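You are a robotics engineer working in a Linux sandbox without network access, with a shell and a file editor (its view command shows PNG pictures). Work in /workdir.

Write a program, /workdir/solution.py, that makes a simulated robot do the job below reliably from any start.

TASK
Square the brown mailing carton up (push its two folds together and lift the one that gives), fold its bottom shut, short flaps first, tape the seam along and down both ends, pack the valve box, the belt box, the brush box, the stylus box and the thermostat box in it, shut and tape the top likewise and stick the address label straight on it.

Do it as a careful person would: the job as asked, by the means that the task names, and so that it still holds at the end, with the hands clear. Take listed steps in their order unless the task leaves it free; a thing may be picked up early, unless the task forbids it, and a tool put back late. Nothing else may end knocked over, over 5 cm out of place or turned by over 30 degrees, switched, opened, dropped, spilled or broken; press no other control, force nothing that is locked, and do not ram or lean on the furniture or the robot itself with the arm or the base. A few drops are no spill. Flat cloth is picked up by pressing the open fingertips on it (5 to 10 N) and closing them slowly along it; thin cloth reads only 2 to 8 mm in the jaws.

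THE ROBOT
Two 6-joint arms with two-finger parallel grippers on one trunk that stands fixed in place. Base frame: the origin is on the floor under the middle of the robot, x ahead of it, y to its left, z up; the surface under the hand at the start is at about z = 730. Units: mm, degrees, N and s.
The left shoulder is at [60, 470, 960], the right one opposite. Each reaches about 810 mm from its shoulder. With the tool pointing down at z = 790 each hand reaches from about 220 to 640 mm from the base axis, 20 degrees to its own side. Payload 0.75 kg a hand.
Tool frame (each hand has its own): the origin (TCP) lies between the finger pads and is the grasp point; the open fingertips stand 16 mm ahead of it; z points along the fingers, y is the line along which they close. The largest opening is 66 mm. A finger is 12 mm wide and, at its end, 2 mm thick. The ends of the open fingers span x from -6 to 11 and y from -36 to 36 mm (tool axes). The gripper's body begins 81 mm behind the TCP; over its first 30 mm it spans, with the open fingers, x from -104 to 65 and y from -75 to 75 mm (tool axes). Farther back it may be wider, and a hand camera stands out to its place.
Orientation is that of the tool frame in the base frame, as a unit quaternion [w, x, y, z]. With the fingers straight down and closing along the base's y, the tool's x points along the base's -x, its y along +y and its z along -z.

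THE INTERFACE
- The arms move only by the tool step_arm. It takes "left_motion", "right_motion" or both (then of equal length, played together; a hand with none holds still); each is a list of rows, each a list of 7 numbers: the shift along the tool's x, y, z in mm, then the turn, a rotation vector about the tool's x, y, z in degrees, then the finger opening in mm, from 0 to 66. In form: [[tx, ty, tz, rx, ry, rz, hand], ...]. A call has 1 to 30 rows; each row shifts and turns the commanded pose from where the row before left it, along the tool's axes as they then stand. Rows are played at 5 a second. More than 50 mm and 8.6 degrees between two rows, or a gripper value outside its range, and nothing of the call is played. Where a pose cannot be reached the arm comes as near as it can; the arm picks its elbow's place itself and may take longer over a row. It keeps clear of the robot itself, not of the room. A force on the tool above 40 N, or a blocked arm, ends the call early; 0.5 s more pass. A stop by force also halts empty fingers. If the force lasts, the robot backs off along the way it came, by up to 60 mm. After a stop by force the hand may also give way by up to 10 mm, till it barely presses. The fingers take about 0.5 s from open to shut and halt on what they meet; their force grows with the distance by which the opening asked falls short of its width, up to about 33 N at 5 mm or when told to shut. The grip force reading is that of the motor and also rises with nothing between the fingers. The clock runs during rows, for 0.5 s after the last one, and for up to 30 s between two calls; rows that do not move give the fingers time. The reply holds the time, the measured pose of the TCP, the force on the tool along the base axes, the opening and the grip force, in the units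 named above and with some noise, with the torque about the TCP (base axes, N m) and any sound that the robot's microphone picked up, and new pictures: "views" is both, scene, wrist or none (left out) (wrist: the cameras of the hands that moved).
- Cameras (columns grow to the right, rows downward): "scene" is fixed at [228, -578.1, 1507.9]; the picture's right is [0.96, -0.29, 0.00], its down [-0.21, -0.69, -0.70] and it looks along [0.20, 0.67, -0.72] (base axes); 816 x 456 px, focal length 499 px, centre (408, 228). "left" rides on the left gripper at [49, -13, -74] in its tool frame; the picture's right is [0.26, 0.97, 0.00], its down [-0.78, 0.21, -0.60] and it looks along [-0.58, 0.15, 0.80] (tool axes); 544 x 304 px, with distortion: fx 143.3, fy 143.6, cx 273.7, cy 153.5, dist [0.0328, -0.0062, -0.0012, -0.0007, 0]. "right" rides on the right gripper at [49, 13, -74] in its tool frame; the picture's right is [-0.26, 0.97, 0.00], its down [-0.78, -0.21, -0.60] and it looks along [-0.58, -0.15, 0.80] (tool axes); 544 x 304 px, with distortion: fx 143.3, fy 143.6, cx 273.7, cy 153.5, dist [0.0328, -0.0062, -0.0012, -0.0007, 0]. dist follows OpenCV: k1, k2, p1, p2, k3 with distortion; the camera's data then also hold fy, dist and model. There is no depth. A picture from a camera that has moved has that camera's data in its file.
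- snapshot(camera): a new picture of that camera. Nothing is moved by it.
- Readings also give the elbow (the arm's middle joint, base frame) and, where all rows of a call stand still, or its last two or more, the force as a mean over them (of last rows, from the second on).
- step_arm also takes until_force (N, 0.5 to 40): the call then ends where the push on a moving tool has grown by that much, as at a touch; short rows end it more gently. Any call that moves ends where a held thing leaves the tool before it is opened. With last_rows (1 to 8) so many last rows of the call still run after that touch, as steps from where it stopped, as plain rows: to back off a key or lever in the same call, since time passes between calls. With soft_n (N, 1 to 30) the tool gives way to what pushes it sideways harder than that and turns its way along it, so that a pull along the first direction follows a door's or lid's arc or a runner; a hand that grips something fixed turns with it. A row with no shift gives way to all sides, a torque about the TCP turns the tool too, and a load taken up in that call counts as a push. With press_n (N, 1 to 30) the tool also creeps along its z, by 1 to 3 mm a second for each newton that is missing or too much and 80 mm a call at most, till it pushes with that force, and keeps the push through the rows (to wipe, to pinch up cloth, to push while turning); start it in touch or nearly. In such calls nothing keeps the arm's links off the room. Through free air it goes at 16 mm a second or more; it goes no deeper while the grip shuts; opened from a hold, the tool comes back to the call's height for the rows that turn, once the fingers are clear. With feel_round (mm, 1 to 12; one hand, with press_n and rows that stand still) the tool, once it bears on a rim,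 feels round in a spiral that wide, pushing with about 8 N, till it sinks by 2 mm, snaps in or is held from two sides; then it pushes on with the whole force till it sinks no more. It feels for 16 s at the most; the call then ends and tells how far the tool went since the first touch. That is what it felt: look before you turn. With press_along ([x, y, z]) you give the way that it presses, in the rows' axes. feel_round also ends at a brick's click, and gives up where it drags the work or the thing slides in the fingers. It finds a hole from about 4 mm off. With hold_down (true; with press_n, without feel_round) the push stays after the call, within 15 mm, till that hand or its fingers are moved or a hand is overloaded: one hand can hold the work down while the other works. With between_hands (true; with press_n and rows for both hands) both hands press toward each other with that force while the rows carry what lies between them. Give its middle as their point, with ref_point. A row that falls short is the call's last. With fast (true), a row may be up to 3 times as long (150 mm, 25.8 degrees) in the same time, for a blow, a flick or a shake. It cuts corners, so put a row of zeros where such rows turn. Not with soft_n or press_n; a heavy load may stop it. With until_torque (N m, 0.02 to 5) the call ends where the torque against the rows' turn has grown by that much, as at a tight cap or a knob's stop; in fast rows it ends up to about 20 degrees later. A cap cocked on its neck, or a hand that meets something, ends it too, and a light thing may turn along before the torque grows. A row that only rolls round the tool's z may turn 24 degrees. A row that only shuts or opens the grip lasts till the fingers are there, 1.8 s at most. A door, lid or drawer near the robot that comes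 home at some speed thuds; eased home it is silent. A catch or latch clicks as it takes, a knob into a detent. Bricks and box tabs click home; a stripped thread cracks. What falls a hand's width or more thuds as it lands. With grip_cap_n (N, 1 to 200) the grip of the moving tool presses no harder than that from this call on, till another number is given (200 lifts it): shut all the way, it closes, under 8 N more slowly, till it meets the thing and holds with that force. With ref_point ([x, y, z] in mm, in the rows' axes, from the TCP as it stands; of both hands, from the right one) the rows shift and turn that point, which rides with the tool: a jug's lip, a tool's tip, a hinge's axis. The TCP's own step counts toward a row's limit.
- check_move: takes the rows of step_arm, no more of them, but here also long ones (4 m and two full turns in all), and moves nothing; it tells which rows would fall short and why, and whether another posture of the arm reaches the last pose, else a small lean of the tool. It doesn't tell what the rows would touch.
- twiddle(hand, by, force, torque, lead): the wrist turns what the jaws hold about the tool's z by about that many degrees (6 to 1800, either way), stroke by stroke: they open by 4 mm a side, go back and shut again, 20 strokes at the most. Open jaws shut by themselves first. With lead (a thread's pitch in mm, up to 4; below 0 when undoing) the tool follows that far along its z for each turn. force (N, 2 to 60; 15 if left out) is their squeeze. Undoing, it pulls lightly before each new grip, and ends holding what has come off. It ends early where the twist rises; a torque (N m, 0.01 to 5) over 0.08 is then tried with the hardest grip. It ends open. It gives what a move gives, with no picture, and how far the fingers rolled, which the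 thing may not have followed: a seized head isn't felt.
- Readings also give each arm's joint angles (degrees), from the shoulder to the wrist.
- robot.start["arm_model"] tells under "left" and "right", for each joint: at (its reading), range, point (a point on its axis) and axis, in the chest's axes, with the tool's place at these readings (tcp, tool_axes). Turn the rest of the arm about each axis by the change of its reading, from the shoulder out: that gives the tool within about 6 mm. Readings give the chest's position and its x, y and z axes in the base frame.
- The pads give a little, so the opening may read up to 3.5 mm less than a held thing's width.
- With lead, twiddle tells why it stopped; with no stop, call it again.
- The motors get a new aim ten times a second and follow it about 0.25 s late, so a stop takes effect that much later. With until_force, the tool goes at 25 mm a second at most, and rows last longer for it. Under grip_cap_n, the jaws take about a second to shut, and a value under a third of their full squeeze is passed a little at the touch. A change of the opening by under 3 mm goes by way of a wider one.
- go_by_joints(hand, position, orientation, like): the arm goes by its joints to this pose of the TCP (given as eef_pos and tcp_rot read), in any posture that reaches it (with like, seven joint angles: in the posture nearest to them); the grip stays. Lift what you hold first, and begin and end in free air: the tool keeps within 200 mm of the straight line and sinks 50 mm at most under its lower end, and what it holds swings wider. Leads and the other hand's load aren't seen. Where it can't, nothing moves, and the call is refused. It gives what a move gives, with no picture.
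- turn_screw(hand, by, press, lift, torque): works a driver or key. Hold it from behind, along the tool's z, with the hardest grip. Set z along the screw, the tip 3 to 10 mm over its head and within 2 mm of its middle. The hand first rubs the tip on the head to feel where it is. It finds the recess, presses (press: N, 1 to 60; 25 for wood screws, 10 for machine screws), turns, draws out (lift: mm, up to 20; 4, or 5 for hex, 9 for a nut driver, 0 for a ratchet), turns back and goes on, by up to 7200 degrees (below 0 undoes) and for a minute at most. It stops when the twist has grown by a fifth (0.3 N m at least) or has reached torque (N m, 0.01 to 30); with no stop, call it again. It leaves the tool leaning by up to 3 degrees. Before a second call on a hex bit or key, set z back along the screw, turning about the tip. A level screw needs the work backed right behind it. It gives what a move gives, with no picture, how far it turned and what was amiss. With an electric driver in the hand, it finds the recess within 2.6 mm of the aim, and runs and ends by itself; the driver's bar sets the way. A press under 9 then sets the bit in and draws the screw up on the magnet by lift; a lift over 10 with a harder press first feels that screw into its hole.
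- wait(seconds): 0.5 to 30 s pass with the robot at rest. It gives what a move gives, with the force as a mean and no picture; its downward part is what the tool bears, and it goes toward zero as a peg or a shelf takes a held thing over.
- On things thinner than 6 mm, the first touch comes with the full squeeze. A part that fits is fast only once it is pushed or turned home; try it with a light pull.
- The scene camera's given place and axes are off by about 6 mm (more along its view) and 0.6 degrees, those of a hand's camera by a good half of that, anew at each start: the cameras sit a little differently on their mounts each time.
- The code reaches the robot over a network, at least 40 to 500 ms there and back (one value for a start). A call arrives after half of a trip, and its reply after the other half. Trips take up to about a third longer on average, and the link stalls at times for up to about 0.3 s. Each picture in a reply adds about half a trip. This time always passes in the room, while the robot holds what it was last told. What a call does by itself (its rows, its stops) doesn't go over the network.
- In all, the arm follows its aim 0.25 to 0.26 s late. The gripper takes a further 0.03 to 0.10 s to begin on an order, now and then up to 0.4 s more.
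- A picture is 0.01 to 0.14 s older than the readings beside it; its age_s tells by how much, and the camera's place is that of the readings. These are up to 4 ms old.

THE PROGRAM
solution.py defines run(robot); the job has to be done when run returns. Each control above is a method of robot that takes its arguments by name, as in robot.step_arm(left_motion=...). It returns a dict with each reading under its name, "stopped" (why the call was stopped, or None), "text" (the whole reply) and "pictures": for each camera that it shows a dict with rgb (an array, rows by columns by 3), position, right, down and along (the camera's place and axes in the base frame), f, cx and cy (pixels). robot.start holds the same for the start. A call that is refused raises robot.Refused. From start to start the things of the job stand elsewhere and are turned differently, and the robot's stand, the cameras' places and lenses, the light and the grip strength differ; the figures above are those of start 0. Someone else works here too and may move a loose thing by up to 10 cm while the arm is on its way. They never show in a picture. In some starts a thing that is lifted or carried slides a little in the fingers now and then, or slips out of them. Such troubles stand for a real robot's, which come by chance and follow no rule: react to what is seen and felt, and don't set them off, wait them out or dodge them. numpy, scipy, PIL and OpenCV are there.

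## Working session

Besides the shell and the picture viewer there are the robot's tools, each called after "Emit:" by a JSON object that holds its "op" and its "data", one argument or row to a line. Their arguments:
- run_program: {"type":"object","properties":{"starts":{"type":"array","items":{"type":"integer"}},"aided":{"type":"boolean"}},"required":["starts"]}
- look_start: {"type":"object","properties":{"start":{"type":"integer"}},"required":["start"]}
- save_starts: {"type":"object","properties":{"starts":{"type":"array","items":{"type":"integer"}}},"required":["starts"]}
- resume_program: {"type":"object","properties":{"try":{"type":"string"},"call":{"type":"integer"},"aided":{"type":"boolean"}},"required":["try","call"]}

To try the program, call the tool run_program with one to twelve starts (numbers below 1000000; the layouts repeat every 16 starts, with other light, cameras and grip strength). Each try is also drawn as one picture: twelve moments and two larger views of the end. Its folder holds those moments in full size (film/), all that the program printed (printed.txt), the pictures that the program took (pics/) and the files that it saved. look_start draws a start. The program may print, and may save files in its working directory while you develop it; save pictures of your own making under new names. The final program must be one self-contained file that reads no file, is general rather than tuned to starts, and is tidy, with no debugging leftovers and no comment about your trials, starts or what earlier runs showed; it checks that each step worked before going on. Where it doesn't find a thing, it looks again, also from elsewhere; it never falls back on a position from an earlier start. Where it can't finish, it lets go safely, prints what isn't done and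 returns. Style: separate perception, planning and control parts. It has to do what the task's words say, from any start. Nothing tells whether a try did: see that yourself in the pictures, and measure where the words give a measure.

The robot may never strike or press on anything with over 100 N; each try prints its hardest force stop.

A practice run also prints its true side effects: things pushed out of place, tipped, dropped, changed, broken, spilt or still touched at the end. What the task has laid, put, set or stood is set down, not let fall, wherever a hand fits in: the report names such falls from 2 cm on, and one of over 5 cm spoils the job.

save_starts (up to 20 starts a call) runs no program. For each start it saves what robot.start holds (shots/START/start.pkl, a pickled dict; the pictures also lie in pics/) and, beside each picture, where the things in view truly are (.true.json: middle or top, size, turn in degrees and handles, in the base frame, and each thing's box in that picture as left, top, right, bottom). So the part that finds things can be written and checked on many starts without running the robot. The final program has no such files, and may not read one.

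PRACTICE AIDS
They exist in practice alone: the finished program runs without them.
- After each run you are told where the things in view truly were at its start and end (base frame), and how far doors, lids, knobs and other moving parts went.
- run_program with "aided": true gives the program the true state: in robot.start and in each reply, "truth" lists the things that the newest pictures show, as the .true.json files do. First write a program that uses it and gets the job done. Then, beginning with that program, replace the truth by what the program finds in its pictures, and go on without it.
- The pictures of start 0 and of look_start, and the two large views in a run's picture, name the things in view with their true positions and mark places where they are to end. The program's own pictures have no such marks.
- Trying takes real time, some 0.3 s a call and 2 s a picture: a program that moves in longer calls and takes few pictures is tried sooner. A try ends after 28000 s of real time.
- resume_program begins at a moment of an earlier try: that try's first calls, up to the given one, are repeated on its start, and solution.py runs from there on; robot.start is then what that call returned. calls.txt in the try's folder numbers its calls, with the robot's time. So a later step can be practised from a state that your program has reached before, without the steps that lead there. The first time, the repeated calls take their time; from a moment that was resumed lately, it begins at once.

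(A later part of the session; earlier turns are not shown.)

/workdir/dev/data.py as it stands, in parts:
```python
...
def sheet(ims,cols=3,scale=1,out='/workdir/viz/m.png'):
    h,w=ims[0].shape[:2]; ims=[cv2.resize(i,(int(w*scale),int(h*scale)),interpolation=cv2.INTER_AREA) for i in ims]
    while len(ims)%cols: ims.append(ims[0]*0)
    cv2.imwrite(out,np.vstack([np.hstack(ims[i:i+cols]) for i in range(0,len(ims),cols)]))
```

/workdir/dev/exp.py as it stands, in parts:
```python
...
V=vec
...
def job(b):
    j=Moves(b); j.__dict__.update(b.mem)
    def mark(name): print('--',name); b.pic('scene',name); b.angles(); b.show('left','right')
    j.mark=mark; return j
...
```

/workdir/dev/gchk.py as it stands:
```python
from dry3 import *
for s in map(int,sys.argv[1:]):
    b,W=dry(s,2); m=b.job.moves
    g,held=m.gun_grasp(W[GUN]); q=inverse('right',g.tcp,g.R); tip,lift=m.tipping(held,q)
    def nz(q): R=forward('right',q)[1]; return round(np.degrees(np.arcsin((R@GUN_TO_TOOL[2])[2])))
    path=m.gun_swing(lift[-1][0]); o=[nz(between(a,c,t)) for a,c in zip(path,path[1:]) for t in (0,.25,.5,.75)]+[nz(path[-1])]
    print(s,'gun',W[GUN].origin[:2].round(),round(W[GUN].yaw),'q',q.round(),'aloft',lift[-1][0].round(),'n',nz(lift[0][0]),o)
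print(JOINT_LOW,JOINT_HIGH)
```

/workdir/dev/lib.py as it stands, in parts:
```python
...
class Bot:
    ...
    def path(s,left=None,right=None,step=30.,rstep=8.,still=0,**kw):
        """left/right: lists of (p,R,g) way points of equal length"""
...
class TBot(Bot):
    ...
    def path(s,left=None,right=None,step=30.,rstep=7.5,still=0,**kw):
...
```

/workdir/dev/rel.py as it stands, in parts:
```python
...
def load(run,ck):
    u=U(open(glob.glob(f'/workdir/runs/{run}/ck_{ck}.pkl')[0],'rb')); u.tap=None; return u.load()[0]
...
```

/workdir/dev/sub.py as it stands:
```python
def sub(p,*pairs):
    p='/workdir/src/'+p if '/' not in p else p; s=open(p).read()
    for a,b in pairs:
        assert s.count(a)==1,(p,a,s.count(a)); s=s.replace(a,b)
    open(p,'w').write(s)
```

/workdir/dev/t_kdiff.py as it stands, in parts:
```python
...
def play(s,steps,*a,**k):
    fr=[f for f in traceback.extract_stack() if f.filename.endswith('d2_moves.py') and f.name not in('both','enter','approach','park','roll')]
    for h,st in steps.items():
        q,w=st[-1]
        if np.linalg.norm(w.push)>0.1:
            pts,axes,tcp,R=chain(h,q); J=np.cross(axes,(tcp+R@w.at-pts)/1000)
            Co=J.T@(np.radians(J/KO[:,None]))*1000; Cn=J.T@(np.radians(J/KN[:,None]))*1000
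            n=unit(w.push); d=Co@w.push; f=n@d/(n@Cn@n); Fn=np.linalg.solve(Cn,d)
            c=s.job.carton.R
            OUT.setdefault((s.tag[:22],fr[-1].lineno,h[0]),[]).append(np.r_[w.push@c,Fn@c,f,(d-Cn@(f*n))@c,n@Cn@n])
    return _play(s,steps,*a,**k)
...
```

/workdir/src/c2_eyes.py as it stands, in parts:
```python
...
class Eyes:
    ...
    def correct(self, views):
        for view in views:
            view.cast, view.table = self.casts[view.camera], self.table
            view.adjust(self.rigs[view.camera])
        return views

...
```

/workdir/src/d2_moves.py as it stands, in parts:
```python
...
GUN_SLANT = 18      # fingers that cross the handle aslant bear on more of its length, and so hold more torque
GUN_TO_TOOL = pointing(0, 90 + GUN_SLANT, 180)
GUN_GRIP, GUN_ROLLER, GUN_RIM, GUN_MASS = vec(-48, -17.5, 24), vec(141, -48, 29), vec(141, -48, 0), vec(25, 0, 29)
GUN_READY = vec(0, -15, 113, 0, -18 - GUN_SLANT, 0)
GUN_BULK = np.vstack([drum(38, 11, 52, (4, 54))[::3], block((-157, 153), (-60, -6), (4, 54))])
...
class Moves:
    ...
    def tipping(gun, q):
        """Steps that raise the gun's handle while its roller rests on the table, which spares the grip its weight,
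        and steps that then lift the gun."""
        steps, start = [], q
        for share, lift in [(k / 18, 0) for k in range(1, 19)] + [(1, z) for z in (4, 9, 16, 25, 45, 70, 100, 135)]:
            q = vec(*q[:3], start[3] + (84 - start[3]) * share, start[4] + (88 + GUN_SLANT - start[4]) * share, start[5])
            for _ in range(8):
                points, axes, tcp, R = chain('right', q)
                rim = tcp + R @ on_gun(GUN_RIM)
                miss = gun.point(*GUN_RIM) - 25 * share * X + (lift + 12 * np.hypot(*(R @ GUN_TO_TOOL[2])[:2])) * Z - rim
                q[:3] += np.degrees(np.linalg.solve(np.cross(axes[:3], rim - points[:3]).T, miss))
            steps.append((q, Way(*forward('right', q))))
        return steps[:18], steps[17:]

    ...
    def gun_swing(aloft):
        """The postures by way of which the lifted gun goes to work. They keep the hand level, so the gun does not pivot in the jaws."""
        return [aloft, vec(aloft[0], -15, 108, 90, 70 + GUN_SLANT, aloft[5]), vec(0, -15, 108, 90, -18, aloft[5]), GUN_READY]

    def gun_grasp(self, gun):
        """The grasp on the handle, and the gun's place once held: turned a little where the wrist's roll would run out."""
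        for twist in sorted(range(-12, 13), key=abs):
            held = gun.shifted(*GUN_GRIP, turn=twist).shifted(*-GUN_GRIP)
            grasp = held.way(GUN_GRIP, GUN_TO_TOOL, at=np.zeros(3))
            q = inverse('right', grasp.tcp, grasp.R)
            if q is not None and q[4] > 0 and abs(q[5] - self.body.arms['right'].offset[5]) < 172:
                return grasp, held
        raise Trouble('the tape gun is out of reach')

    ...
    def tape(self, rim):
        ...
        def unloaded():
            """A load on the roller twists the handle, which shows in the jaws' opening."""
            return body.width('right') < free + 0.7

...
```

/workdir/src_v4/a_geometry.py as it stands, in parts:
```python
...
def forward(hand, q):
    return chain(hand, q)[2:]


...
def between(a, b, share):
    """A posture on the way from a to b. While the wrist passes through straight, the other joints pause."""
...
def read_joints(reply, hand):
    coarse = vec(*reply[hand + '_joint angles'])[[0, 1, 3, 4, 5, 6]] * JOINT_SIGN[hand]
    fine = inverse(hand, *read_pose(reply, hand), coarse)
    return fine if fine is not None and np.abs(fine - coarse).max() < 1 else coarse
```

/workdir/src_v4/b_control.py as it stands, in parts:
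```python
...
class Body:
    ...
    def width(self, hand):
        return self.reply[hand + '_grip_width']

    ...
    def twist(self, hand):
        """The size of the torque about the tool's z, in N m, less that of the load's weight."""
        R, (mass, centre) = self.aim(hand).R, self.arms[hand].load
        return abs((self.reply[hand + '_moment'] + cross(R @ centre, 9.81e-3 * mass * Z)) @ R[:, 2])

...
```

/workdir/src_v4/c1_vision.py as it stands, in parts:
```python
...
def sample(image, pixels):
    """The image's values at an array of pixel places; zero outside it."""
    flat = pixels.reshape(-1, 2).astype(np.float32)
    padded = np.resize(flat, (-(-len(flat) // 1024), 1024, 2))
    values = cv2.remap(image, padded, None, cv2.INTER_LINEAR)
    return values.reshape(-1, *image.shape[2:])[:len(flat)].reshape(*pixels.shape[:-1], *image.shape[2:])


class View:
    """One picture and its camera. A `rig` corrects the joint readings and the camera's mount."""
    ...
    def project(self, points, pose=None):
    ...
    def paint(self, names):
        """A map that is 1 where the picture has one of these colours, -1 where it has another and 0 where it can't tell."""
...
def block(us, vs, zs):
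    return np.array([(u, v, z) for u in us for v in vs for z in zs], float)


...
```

```bash
cd /workdir/dev; cat sub.py; cat > e1.py <<'E'
from sub import sub
sub('d2_moves.py',("for twist in sorted(range(-12, 13), key=abs):","for twist in sorted(range(-15, 16), key=abs):"),
("GUN_READY = vec(0, -15, 113, 0, -18 - GUN_SLANT, 0)","GUN_READY = vec(0, -15, 113, 0, -8 - GUN_SLANT, 0)"),
("start[3] + (84 - start[3]) * share","start[3] + (90 - start[3]) * share"),
("""            return body.width('right') < free + 0.7""","""            return body.width('right') < free + 0.7 or body.twist('right') < 0.22"""),
("A load on the roller twists the handle, which shows in the jaws' opening.","A load on the roller twists the handle, which shows in the wrist's torque and in the jaws' opening."))
E
PYTHONPATH=/workdir/dev python3 e1.py; timeout 500 python3 gchk.py 0 1 2 3 6 8 9 12 14
```

```text
def sub(p,*pairs):
    p='/workdir/src/'+p if '/' not in p else p; s=open(p).read()
    for a,b in pairs:
        assert s.count(a)==1,(p,a,s.count(a)); s=s.replace(a,b)
    open(p,'w').write(s)
0 gun [ 440. -430.] -14 q [   3.   32.  111.    6.   55. -168.] aloft [ -30.   22.  110.   90.  106. -168.] n 3 [4, 6, 8, 7, 5, 6, 7, 7, 6, 6, 4, 2, 0]
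1 gun [ 584. -379.] -5 q [   8.   54.   65.    4.   79. -169.] aloft [ -16.   45.   72.   90.  106. -169.] n 4 [4, 6, 6, 6, 5, 6, 6, 6, 6, 6, 4, 2, 0]
2 gun [ 367. -430.] 4 q [   1.   24.  127.    5.   46. -172.] aloft [ -37.   13.  126.   90.  106. -172.] n 3 [3, 6, 7, 6, 4, 5, 5, 6, 5, 5, 4, 2, 0]
3 gun [ 431. -474.] 7 q [ -3.  31. 112.  -4.  54. 172.] aloft [-29.  22. 118.  90. 106. 172.] n 0 [0, 2, 2, 1, -2, 0, 0, 0, 0, -21, -22, -8, 0]
6 gun [ 541. -458.] 1 q [  1.  46.  82.  -3.  70. 171.] aloft [-21.  38.  93.  90. 106. 171.] n 0 [-1, 1, 1, 1, -2, 0, 0, 0, 0, -21, -22, -8, 0]
8 gun [ 463. -440.] 17 q [  2.  36. 103.  -5.  59. 169.] aloft [-21.  27. 111.  90. 106. 169.] n 0 [-1, 1, 2, 0, -2, -1, -1, 0, -1, -21, -21, -7, 0]
9 gun [ 409. -414.] 9 q [  8.  29. 117.  -5.  52. 172.] aloft [-18.  19. 123.  90. 106. 172.] n 1 [0, 2, 3, 1, -2, 0, 0, 0, 0, -21, -22, -8, 0]
12 gun [ 346. -446.] -4 q [  -1.   22.  133.    6.   43. -172.] aloft [ -42.    9.  132.   90.  106. -172.] n 3 [3, 6, 7, 6, 4, 5, 5, 5, 5, 5, 4, 2, 0]
14 gun [ 436. -449.] 20 q [  1.  32. 110.  -7.  55. 166.] aloft [-22.  23. 119.  90. 106. 166.] n 0 [-1, 1, 1, 0, -3, -2, -1, -1, -2, -21, -21, -7, 0]
[-175. -104.    2. -175. -105. -175.] [175.  70. 178. 175. 126. 175.]
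```

```bash
cd /workdir/dev; cat > e1.py <<'E'
from sub import sub
sub('d2_moves.py',("""They keep the hand level, so the gun does not pivot in the jaws.\"\"\"
        return [aloft, vec(aloft[0], -15, 108, 90, 70 + GUN_SLANT, aloft[5]), vec(0, -15, 108, 90, -18, aloft[5]), GUN_READY]
""","""They keep it on edge, so that it does not pivot in the jaws.\"\"\"
        rolling = [between(vec(0, -15, 108, 90, -18, aloft[5]), GUN_READY, share) for share in (0, 0.3, 0.55, 1)]
        for q in rolling:
            q[2] -= np.degrees(np.arcsin(forward('right', q)[1][2] @ GUN_TO_TOOL[2]))
        return [aloft, vec(aloft[0], -15, 108, 90, 70 + GUN_SLANT, aloft[5]), *rolling]
"""))
E
PYTHONPATH=/workdir/dev python3 e1.py; timeout 500 python3 gchk.py 0 3 14; grep -n "def carry" -A16 ../src/d2_moves.py | head -5; cat ../runs/071*33*/dev.txt 2>/dev/null | tail -40; ls ../runs | tail -10
```

```text
0 gun [ 440. -430.] -14 q [   3.   32.  111.    6.   55. -168.] aloft [ -30.   22.  110.   90.  106. -168.] n 3 [4, 6, 8, 7, 5, 4, 3, 1, 1, 1, 1, 1, 1, 1, 1, 1, 0, 0, 0, 0, 0]
3 gun [ 431. -474.] 7 q [ -3.  31. 112.  -4.  54. 172.] aloft [-29.  22. 118.  90. 106. 172.] n 0 [0, 2, 2, 1, -2, 0, 0, 1, 0, -3, -4, -4, -1, -3, -3, -2, 0, 2, 3, 3, 0]
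14 gun [ 436. -449.] 20 q [  1.  32. 110.  -7.  55. 166.] aloft [-22.  23. 119.  90. 106. 166.] n 0 [-1, 1, 1, 0, -3, -2, 0, 0, 0, -3, -4, -4, -1, -2, -3, -2, 0, 2, 3, 3, 0]
[-175. -104.    2. -175. -105. -175.] [175.  70. 178. 175. 126. 175.]
46:    def carrying(self, hand, mass=0.0, centre=np.zeros(3), points=np.zeros((0, 3))):
47-        self.body.arms[hand].load, self.room.carried[hand] = (mass, centre), points
48-
49-    def approach(self, grip=None, wrist_up=(), **ways):
50-        """Swings to way points in free air; the hands named in `wrist_up` bend their wrists the other way."""
  97 -- up l dp [ 4. 13.  0.] F [-6. 15. 19.] 61.8 r dp [ 2. -9. -1.] F [ -8. -11.   6.] 60.8
  99 -- over l dp [-1. -1. -1.] F [-1.  1. -4.] 60.5 r dp [ 1. -1.  3.] F [-4. -6.  4.] 60.6
  101 -- bent l dp [ 0. -1.  2.] F [ 0. -0. -3.] 60.5 r dp [ 4. -1.  7.] F [-5. -8.  7.] 60.4
  107 carton (415,34,-88.4) -1 0.91 126 guess (403,31,-88.5) true (408,30,-89.0) -2
STEP 2 stand it on its top flaps call 107 t=254
  111 -- clasp l dp [3. 2. 0.] F [-4. 14.  2.] 59.8 r dp [ 3. -3.  1.] F [ -4. -15.   6.] 60.3
  112 -- rolled l dp [-1. -0. -0.] F [-10.  12.   2.] 59.9 r dp [ 6. -5.  4.] F [ -5. -14.   1.] 60.2
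  121 carton (385,50,-76.5) 2 0 -4 0.95 143 guess (389,55,-78.3) true (382,46,-77.0) 3 0 -0 0 0
STEP 3 spread the long bottom flaps call 121 t=290
  125 -- flared l dp [ -7. -10.   8.] F [-10.   3.   4.] 0.1 r dp [11. -4.  9.] F [7. 6. 4.] 0.0
  131 carton (389,46,-77.5) 2 -30 -27 0.96 159 guess (385,50,-76.5) true (382,42,-78.0) 2 0 -0 -26 -28
STEP 4 fold the short bottom flaps call 131 t=315
  136 -- short l dp [-2.  6. -4.] F [ 2. -5.  5.] 8.0 r dp [1. 1. 5.] F [1. 8. 9.] 7.7
  142 carton (386,45,-74.8) 5 -30 -34 0.83 157 guess (389,46,-77.5) true (380,38,-77.0) 1 96 93 -26 -28
STEP 5 fold the long bottom flaps call 142 t=350
  144 -- across l dp [2. 4. 3.] F [-2.  2. 22.] 0.0 r dp [-1. -1. -3.] F [2. 4. 2.] 0.0
  147 -- long l dp [ 8. 12. -4.] F [ 3.  0. 19.] 0.0 r dp [-13.  -2. -18.] F [-3. -1.  6.] 0.0
  151 -- long l dp [-2.  3. -3.] F [-0.  1. 14.] 0.0 r dp [-11.  -6. -26.] F [-1. -0.  2.] 0.0
  158 carton (464,92,-37.6) 1 6 -28 0.97 195 guess (386,45,-74.8) true (462,86,-38.0) 2 96 93 3 -28
STEP 6 tape the bottom call 158 t=403
Trouble with "tape the bottom": the right hand cannot reach [582.   1. 980.]
   at ['tape:182', 'bring:153', 'carry:239', 'enter:95', 'approach:54'] call 158
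   bB=-28 fB=3 lB=96 rB=93 lT=-1 bW=92 lW=88 rW=88
STEP 6 tape the bottom call 161 t=409
  165 carton (464,89,-39.8) 0 2 -32 0.93 194 guess (414,-43,-57.0) true (462,86,-38.0) 2 96 93 3 -28
Trouble with "tape the bottom": the right hand cannot reach [578.  -6. 980.]
   at ['tape:182', 'bring:153', 'carry:239', 'enter:95', 'approach:54'] call 165
   bB=-28 fB=3 lB=96 rB=93 lT=-1 bW=92 lW=88 rW=88
STEP 6 tape the bottom call 168 t=417
  172 carton (453,87,-44.6) -8 10 -16 0.65 128 guess (414,-43,-57.0) true (462,86,-38.0) 2 96 93 3 -28
  172 carton (462,88,-39.7) -1 6 -28 0.93 211 guess (464,89,-39.8) true (462,86,-38.0) 2 96 93 3 -28
Trouble with "tape the bottom": the right hand cannot reach [576.  -7. 980.]
   at ['tape:182', 'bring:153', 'carry:239', 'enter:95', 'approach:54'] call 172
   bB=-28 fB=3 lB=96 rB=93 lT=-1 bW=92 lW=88 rW=88
STEP 6 tape the bottom call 175 t=426
  179 carton (455,91,-41.7) -7 10 -13 0.74 150 guess (414,-43,-57.0) true (462,86,-38.0) 2 96 93 3 -28
Trouble with "tape the bottom": the right hand cannot reach [566.  -8. 980.]
   at ['tape:182', 'bring:153', 'carry:239', 'enter:95', 'approach:54'] call 179
   bB=-28 fB=3 lB=96 rB=93 lT=-1 bW=92 lW=88 rW=88
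END 182 433.9
070_start26
070_start27
071_start18
071_start24
071_start25
071_start28
071_start29
071_start30
071_start31
071_start33
```

```bash
cd /workdir/dev; (NOISE=1 python3 dry3.py 0 1 2 3 4 5 6 7 > /tmp/d0.txt 2>&1 &) ; for s in 25 28 29 30; do echo == $s; sed -n '/STEP 18/,$p' ../runs/071_start$s/dev.txt; done; cat pics.py
```

```text
== 25
STEP 18 stick the label on call 498 t=990
  510 carton (358,50,-84.4) -3 11 79 0.68 215 guess (360,50,-81.8) true (356,53,-83.0) -2 90 90 90 90
  510 carton (358,52,-84.3) -1 15 79 0.69 218 guess (378,-39,-57.7) true (356,53,-83.0) -2 90 90 90 90
  513 see LABEL (556,-292,1.5) 0.95 61 guess (554,-288,-1.2) true (562,-284,-87.0)
  518 see LABEL (554,-292,1.6) 1.00 24 guess (556,-292,1.5) true (562,-284,-87.0)
  524 -- peeled bT=90 fT=90 lT=90 rT=90 bW=92 lW=88 rW=88 {'centre': [559.0, -285.0, 909.0], 'yaw': -87.0} l dp [-1. -0.  9.] F [ 1.  0. -1.] 0.1 r dp [-0. -1. -3.] F [ 4.  2. -4.] 0.0
  531 carton (358,52,-84.3) -2 90 90 0.78 118 guess (358,50,-84.4) true (356,53,-83.0) -2 90 90 90 90
  537 -- a bT=90 fT=90 lT=90 rT=90 bW=92 lW=88 rW=88 {'centre': [311.0, 66.0, 879.0], 'yaw': 7.0} l dp [-2. -1. 10.] F [ 0. -1. -0.] 0.1 r dp [-1. -1. -2.] F [ 0.  0. -4.] 0.0
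  538 -- b l dp [-2. -1. 10.] F [ 0.  0. -0.] 0.1 r dp [-1.  0. -1.] F [1. 2. 2.] 0.0
  542 -- c bT=90 fT=90 lT=90 rT=90 bW=92 lW=88 rW=88 {'centre': [313.0, 56.0, 843.0], 'yaw': 7.0} l dp [-2. -1. 10.] F [ 0. -0.  0.] 0.1 r dp [-1.  1.  7.] F [-1. -3.  8.] 0.0
  544 -- d l dp [-1.  1.  3.] F [-4.  3. 15.] 0.1 r dp [-1.  1.  7.] F [-1.  0.  8.] 0.0
  549 -- e rB=90 bT=90 fT=90 lT=90 rT=90 bW=92 lW=88 rW=88 {'centre': [313.0, 54.0, 836.0], 'yaw': 7.0} l dp [-1.  0.  3.] F [-4.  3. 13.] 0.1 r dp [-3. -0. -3.] F [ 4.  5. -5.] 6.1
  554 carton (357,51,-84.5) -1 19 86 0.78 229 guess (358,52,-84.3) true (355,53,-84.0) -2 90 90 90 90
  566 carton (355,52,-84.9) -1 19 86 0.76 226 guess (357,51,-84.5) true (352,53,-84.0) -2 90 90 90 90
  566 see LABEL (312,55,-84.4) 0.99 127 guess (314,48,-84.9) true (310,55,7.0)
STEP 19 clear the hands call 566 t=1100
END 567 1104.5
== 28
STEP 18 stick the label on call 520 t=1114
  532 carton (343,72,-91.1) -1 75 82 0.80 196 guess (347,74,-88.8) true (348,71,-91.0) -2 90 90 90 90
  535 see LABEL (487,-262,-5.3) 0.97 62 guess (487,-262,-5.2) true (492,-262,-95.0)
  541 see LABEL (485,-261,-5.1) 0.95 37 guess (487,-262,-5.3) true (492,-262,-95.0)
  547 -- peeled bT=90 fT=90 lT=90 rT=90 bW=92 lW=88 rW=88 {'centre': [491.0, -263.0, 909.0], 'yaw': -95.0} l dp [1. 1. 6.] F [ 0. -1. -0.] 0.2 r dp [ 0. -1. -2.] F [-0. -2. -4.] 0.2
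  554 carton (343,71,-90.9) -1 90 90 0.76 119 guess (343,72,-91.1) true (348,71,-91.0) -2 90 90 90 90
  559 -- a bT=90 fT=90 lT=90 rT=90 bW=92 lW=88 rW=88 {'centre': [307.0, 86.0, 883.0], 'yaw': -1.0} l dp [1. 1. 6.] F [1. 0. 0.] 0.2 r dp [ 0. -0. -1.] F [-0. -0. -2.] 0.2
  560 -- b l dp [1. 1. 7.] F [1. 1. 0.] 0.2 r dp [ 3. -0.  0.] F [0. 1. 3.] 0.2
  564 -- c bT=90 fT=90 lT=90 rT=90 bW=92 lW=88 rW=88 {'centre': [309.0, 77.0, 843.0], 'yaw': -1.0} l dp [1. 1. 7.] F [1. 2. 1.] 0.2 r dp [2. 3. 5.] F [-2. -3.  8.] 0.2
  566 -- d l dp [-1.  0.  2.] F [-3.  5. 15.] 0.2 r dp [2. 3. 5.] F [-0. -1.  6.] 0.2
  571 -- e rB=90 bT=90 fT=90 lT=90 rT=90 bW=92 lW=88 rW=88 {'centre': [309.0, 75.0, 836.0], 'yaw': -1.0} l dp [-1. -0.  2.] F [-2.  2. 15.] 0.2 r dp [ 2.  1. -1.] F [ 2.  6. -4.] 6.3
  576 carton (342,71,-91.1) -1 79 86 0.82 211 guess (343,71,-90.9) true (347,71,-91.0) -2 90 90 90 90
  588 carton (340,68,-90.5) -2 82 86 0.84 213 guess (342,71,-91.1) true (345,67,-90.0) -2 90 90 90 90
  588 see LABEL (301,71,-90.3) 1.00 128 guess (299,68,-90.5) true (306,71,0.0)
STEP 19 clear the hands call 588 t=1237
END 589 1242.5
== 29
STEP 18 stick the label on call 480 t=962
  492 carton (376,61,-81.7) 0 82 68 0.70 150 guess (381,63,-79.7) true (383,58,-83.0) -2 90 90 90 90
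  492 carton (377,61,-82.2) -1 79 64 0.69 146 guess (406,-43,-58.4) true (383,58,-83.0) -2 90 90 90 90
  495 see LABEL (635,-275,2.0) 0.95 61 guess (635,-275,2.1) true (639,-279,-88.0)
  501 see LABEL (633,-275,2.1) 0.94 33 guess (635,-275,2.0) true (639,-279,-88.0)
  507 -- peeled bT=90 fT=90 lT=90 bW=92 lW=88 {'centre': [639.0, -283.0, 915.0], 'yaw': -89.0} l dp [-1. -3.  5.] F [-0. -1.  0.] 0.0 r dp [ 1. -4.  4.] F [ 6.  3. -4.] 0.0
  514 carton (376,62,-82.5) 2 90 90 0.76 78 guess (376,61,-81.7) true (383,58,-83.0) -2 90 90 90 90
  520 -- a bT=90 fT=90 lT=90 bW=92 lW=88 {'centre': [342.0, 70.0, 884.0], 'yaw': 7.0} l dp [-0. -3.  5.] F [ 1. -0.  1.] 0.0 r dp [ 0.  1. -0.] F [-4. -4.  2.] 0.0
  521 -- b l dp [-0. -3.  5.] F [ 1. -2.  0.] 0.0 r dp [-0.  2.  1.] F [1. 0. 3.] 0.0
  525 -- c bT=90 fT=90 lT=90 rT=90 bW=92 lW=88 rW=88 {'centre': [340.0, 61.0, 843.0], 'yaw': 8.0} l dp [-1. -3.  5.] F [ 1. -1.  0.] 0.0 r dp [-2.  4.  6.] F [ 0. -0.  5.] 0.0
  527 -- d l dp [-1.  2.  3.] F [-6.  8. 17.] 0.0 r dp [-2.  3.  6.] F [0. 0. 5.] 0.0
  532 -- e bT=90 fT=90 lT=90 rT=90 bW=92 lW=88 rW=88 {'centre': [341.0, 59.0, 836.0], 'yaw': 8.0} l dp [-1.  2.  3.] F [-5.  6. 18.] 0.0 r dp [-2.  3. -1.] F [ 4.  5. -4.] 6.2
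  537 carton (377,61,-82.0) 0 75 64 0.77 135 guess (376,62,-82.5) true (384,58,-83.0) -2 90 90 90 90
  549 carton (374,59,-82.8) -1 75 64 0.67 142 guess (377,61,-82.0) true (379,57,-84.0) -2 90 90 90 90
  549 see LABEL (330,61,-82.9) 1.00 128 guess (333,54,-82.8) true (337,58,7.0)
STEP 19 clear the hands call 549 t=1080
END 550 1084.3
== 30
STEP 18 stick the label on call 478 t=1004
  494 carton (356,50,-85.1) -2 52 79 0.70 204 guess (360,50,-82.2) true (353,52,-84.0) -2 90 90 90 90
  494 carton (356,49,-85.0) -2 52 75 0.68 202 guess (375,-25,-55.8) true (353,52,-84.0) -2 90 90 90 90
  497 see LABEL (541,-280,4.0) 0.95 61 guess (541,-279,4.0) true (543,-273,-85.0)
  503 see LABEL (535,-279,4.1) 0.94 34 guess (541,-280,4.0) true (543,-273,-85.0)
  509 -- peeled bT=90 fT=90 lT=90 rT=90 bW=92 lW=88 rW=88 {'centre': [541.0, -275.0, 909.0], 'yaw': -86.0} l dp [-1. -1.  5.] F [ 0. -0. -0.] 0.0 r dp [ 1. -3. -4.] F [ 3.  1. -5.] 0.3
  516 carton (356,51,-85.2) 0 90 90 0.76 113 guess (356,50,-85.1) true (353,52,-84.0) -2 90 90 90 90
  522 -- a bT=90 fT=90 lT=90 rT=90 bW=92 lW=88 rW=88 {'centre': [310.0, 68.0, 885.0], 'yaw': 6.0} l dp [-0. -2.  5.] F [ 1. -1.  1.] 0.0 r dp [1. 1. 1.] F [-1. -1. -2.] 0.3
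  523 -- b l dp [-1. -1.  5.] F [ 2. -1.  0.] 0.0 r dp [2. 0. 2.] F [1. 2. 2.] 0.3
  527 -- c bT=90 fT=90 lT=90 rT=90 bW=92 lW=88 rW=88 {'centre': [311.0, 56.0, 843.0], 'yaw': 6.0} l dp [-0. -1.  5.] F [ 1. -0.  1.] 0.0 r dp [2. 2. 6.] F [ 0. -1.  5.] 0.3
  529 -- d l dp [-2.  1.  3.] F [-4.  5. 17.] 0.0 r dp [2. 2. 6.] F [-1.  0.  6.] 0.3
  534 -- e rB=90 bT=90 fT=90 lT=90 rT=90 bW=92 lW=88 rW=88 {'centre': [311.0, 54.0, 836.0], 'yaw': 6.0} l dp [-2.  1.  3.] F [-4.  3. 17.] 0.0 r dp [ 2.  2. -0.] F [ 4.  5. -4.] 6.3
  539 carton (356,51,-85.1) 0 75 56 0.71 214 guess (356,51,-85.2) true (353,51,-84.0) -2 90 90 90 90
  551 carton (352,52,-85.8) -3 75 60 0.76 204 guess (356,51,-85.1) true (353,51,-84.0) -2 90 90 90 90
  551 see LABEL (311,55,-85.4) 1.00 128 guess (311,49,-85.8) true (308,57,5.0)
STEP 19 clear the hands call 551 t=1130
END 552 1133.9
"""pics.py scale cols RUN:n[,n..] ... : raw pictures from logs; n may carry a crop x0,y0,x1,y1 after @"""
import sys,glob,pickle,cv2,numpy as np; sys.path.insert(0,'/workdir/dev')
s=float(sys.argv[1]); cols=int(sys.argv[2]); ims=[]
for a in sys.argv[3:]:
    a,*crop=a.split('@'); run,ns=a.split(':'); L={r['n']:r for r in pickle.load(open(glob.glob(f'/workdir/runs/{run}/log.pkl')[0],'rb'))}
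    for n in map(int,ns.split(',')):
        for c,p in L[n].get('pictures',{}).items():
            i=p['rgb'][...,::-1]
            if crop: x0,y0,x1,y1=map(int,crop[0].split(',')); i=i[y0:y1,x0:x1]
            i=cv2.resize(i,None,fx=s,fy=s,interpolation=cv2.INTER_CUBIC if s>1 else cv2.INTER_AREA); cv2.putText(i,f'{run[-7:]} {n} {c}',(2,12),0,.45,(0,255,255),1); ims.append(i)
h=max(i.shape[0] for i in ims); w=max(i.shape[1] for i in ims); ims=[np.pad(i,((0,h-i.shape[0]),(0,w-i.shape[1]),(0,0))) for i in ims]
while len(ims)%cols: ims.append(ims[0]*0)
cv2.imwrite('/workdir/viz/m.png',np.vstack([np.hstack(ims[i:i+cols]) for i in range(0,len(ims),cols)]))
```

```bash
cd /workdir/dev; python3 pics.py 0.9 3 071_start25:522,523,524,535,536,537,540,541,542,547,548,549
```

```text
(no output)
```

View /workdir/viz/m.png

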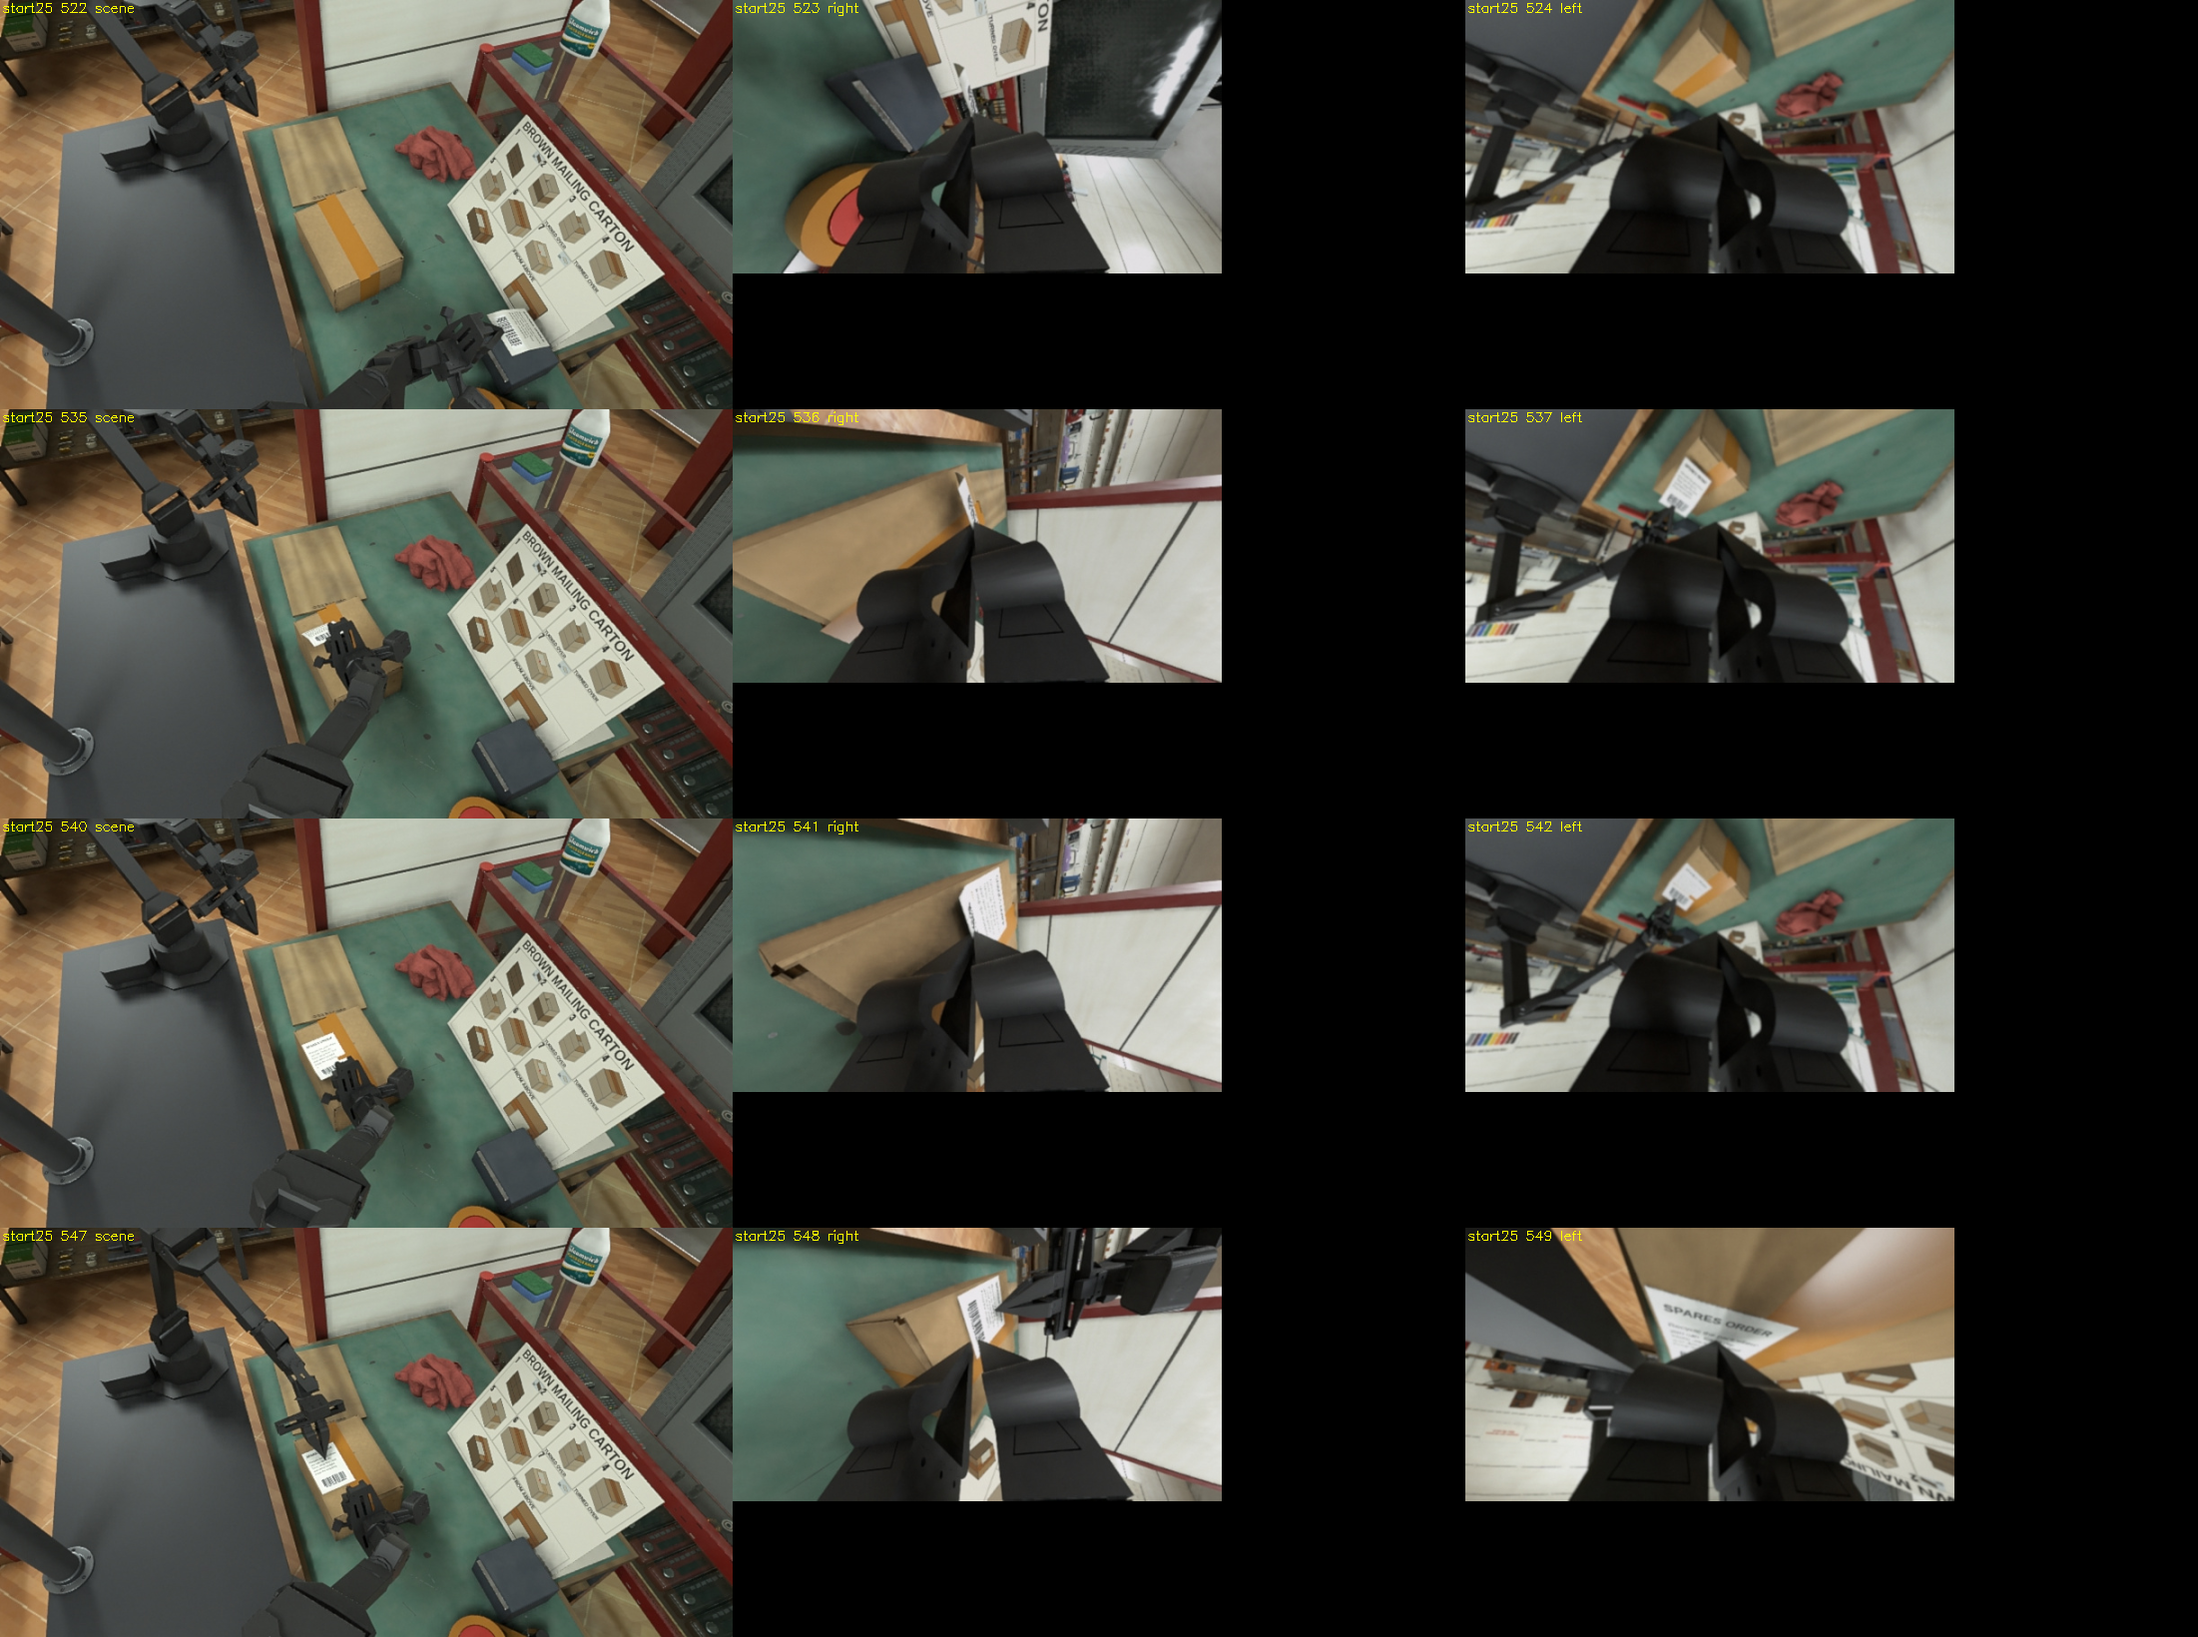

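```bash
cd /workdir/dev; cat /tmp/d0.txt; cat data.py | head -60; cat rel.py
```

```text
import sys; sys.path.insert(0,'/workdir/dev')
from exp import *
def load(run):
    L=pickle.load(open(glob.glob(f'/workdir/runs/{run}/log.pkl')[0],'rb')); views=[]; T={}; last=None
    for r in L:
        if 'left_eef_pos' in r: last=r
        for t in r.get('truth',[]): T.setdefault(t['name'],t)
        for c,p in r.get('pictures',{}).items():
            v=View(c,p,last); v.n=r['n']; v.raw=p['rgb']; v.truth={t['name']:t for t in r.get('truth',[])}; views.append(v)
    for c in RIG_SPREAD:
        vs=[v for v in views if v.camera==c]
        if vs:
            k=colour_cast(vs[:8])
            for v in vs: v.cast=k
    return views,T
def flat_truth(T):
    d=V(*T['brown mailing carton back wall']['pivot']); t=T.get('brown mailing carton') or T['brown mailing carton inside']
    return Place(V(*(d-190*heading(t['yaw']))[:2],730),t['yaw'])
def draw(v,things,window=2,scale=1):
    im=v.raw[...,::-1].copy(); im[(v.clear==0)]//=2; im[(v.clear==0),0]+=40
    im=cv2.resize(im,None,fx=scale,fy=scale,interpolation=cv2.INTER_CUBIC)
    for s,p in things.items():
        l,px,n,f=edges(v,s,p,window)
        for u,ok in zip(v.project(p.origin+l@p.R.T),f): cv2.circle(im,tuple(int(round(x)) for x in (u+.5)*scale-.5),1,(255,255,0) if ok else (0,0,255),-1)
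    return im
def sheet(ims,cols=3,scale=1,out='/workdir/viz/m.png'):
    h,w=ims[0].shape[:2]; ims=[cv2.resize(i,(int(w*scale),int(h*scale)),interpolation=cv2.INTER_AREA) for i in ims]
    while len(ims)%cols: ims.append(ims[0]*0)
    cv2.imwrite(out,np.vstack([np.hstack(ims[i:i+cols]) for i in range(0,len(ims),cols)]))
"""rel.py RUN ck n..: measured hand poses in the true carton frame"""
import sys; sys.path.insert(0,'/workdir/dev')
from full import *
def load(run,ck):
    u=U(open(glob.glob(f'/workdir/runs/{run}/ck_{ck}.pkl')[0],'rb')); u.tap=None; return u.load()[0]
if __name__=='__main__':
  run,ck,*ns=sys.argv[1:]; job=load(run,ck); L=pickle.load(open(glob.glob(f'/workdir/runs/{run}/log.pkl')[0],'rb')); T={}
  for r in L:
    now={t['name']:t for t in r.get('truth',[])}; T.update(now)
    if str(r['n']) in ns and 'left_eef_pos' in r:
        p,f=true_carton(T); rim=p.shifted(0,0,182 if T['brown mailing carton']['centre'][2]>830 else 103)
        print(r['n'],fmt(p),{k:round(v) for k,v in f.items()},'believed',fmt(job.carton))
        for h in SIDE:
            q=read_joints(r,h)+job.body.arms[h].offset; tcp,R=forward(h,q); Rl=rim.R.T@R
            print('  ',h,'tip',rim.local(tcp+R@FINGERTIP),'z',(Rl[:,2]*100).round(),'x',(Rl[:,0]*100).round(),'F',rim.R.T@V(*r[h+'_force']),'M',(rim.R.T@V(*r[h+'_moment'])*100).round(),'q',q.round())
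```

```bash
cd /workdir/dev; cat > lab.py <<'E'
import sys; sys.path.insert(0,'/workdir/dev')
from full import *
from rel import load as ldjob
ims=[]
for s,n in (25,531),(28,554),(29,514),(30,516):
    run=f'071_start{s}'; job=ldjob(run,18); L=pickle.load(open(glob.glob(f'/workdir/runs/{run}/log.pkl')[0],'rb')); last=None
    for r in L:
        if 'left_eef_pos' in r: last=r
        if r['n']==n:
            v=View('left',r['pictures']['left'],last); job.eyes.correct([v]); raw=r['pictures']['left']['rgb'][...,::-1].copy()
            tcp,R=forward('right',read_joints(last,'right')+job.body.arms['right'].offset)
            t=[t for t in r['truth'] if t['name']=='address label']; print(s,t and (V(*t[0]['centre'])-tcp)@R, t and t[0].get('size'))
            P=tcp+block((-20,0,20),(0,),(35,50,65))@R.T
            for k in (-12,0,12):
                Q=tcp+np.array([(x,k*z/50,z) for x in (-20,0,20) for z in (35,50,65)])@R.T
                print('   ',k,sample(v.paint('white'),v.project(Q)).round(1))
            raw=cv2.resize(raw,None,fx=2,fy=2)
            for u in v.project(P): cv2.circle(raw,tuple(int(2*x) for x in u),2,(0,0,255),-1)
            ims.append(raw)
sheet(ims,2)
E
python3 lab.py
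```

```text
25 [ 3.1 -8.8 64.8] [76.0, 114.0, 0.0]
    -12 [0. 1. 1. 1. 1. 1. 1. 1. 1.]
    0 [0. 0. 1. 1. 1. 1. 1. 1. 1.]
    12 [0.  0.  0.  0.8 1.  1.  1.  1.  1. ]
28 [ -4.4 -10.   58.9] [76.0, 114.0, 0.0]
    -12 [0. 1. 1. 1. 1. 1. 1. 1. 1.]
    0 [0.  0.1 1.  1.  1.  1.  1.  1.  1. ]
    12 [0. 0. 0. 1. 1. 1. 1. 1. 1.]
29 [ -7.2 -11.4  56.6] [76.0, 114.0, 0.0]
    -12 [0. 0. 0. 0. 0. 1. 0. 1. 1.]
    0 [0.  0.  0.  0.  0.  0.  0.  0.4 1. ]
    12 [-0.  0.  0.  0.  0.  0.  0.  0.  0.]
30 [ 5.8 -8.6 63.4] [76.0, 114.0, 0.0]
    -12 [0.  0.4 1.  1.  1.  1.  1.  1.  1. ]
    0 [0.  0.  0.1 0.6 1.  1.  1.  1.  1. ]
    12 [0.  0.  0.  0.  0.5 1.  1.  1.  1. ]
```

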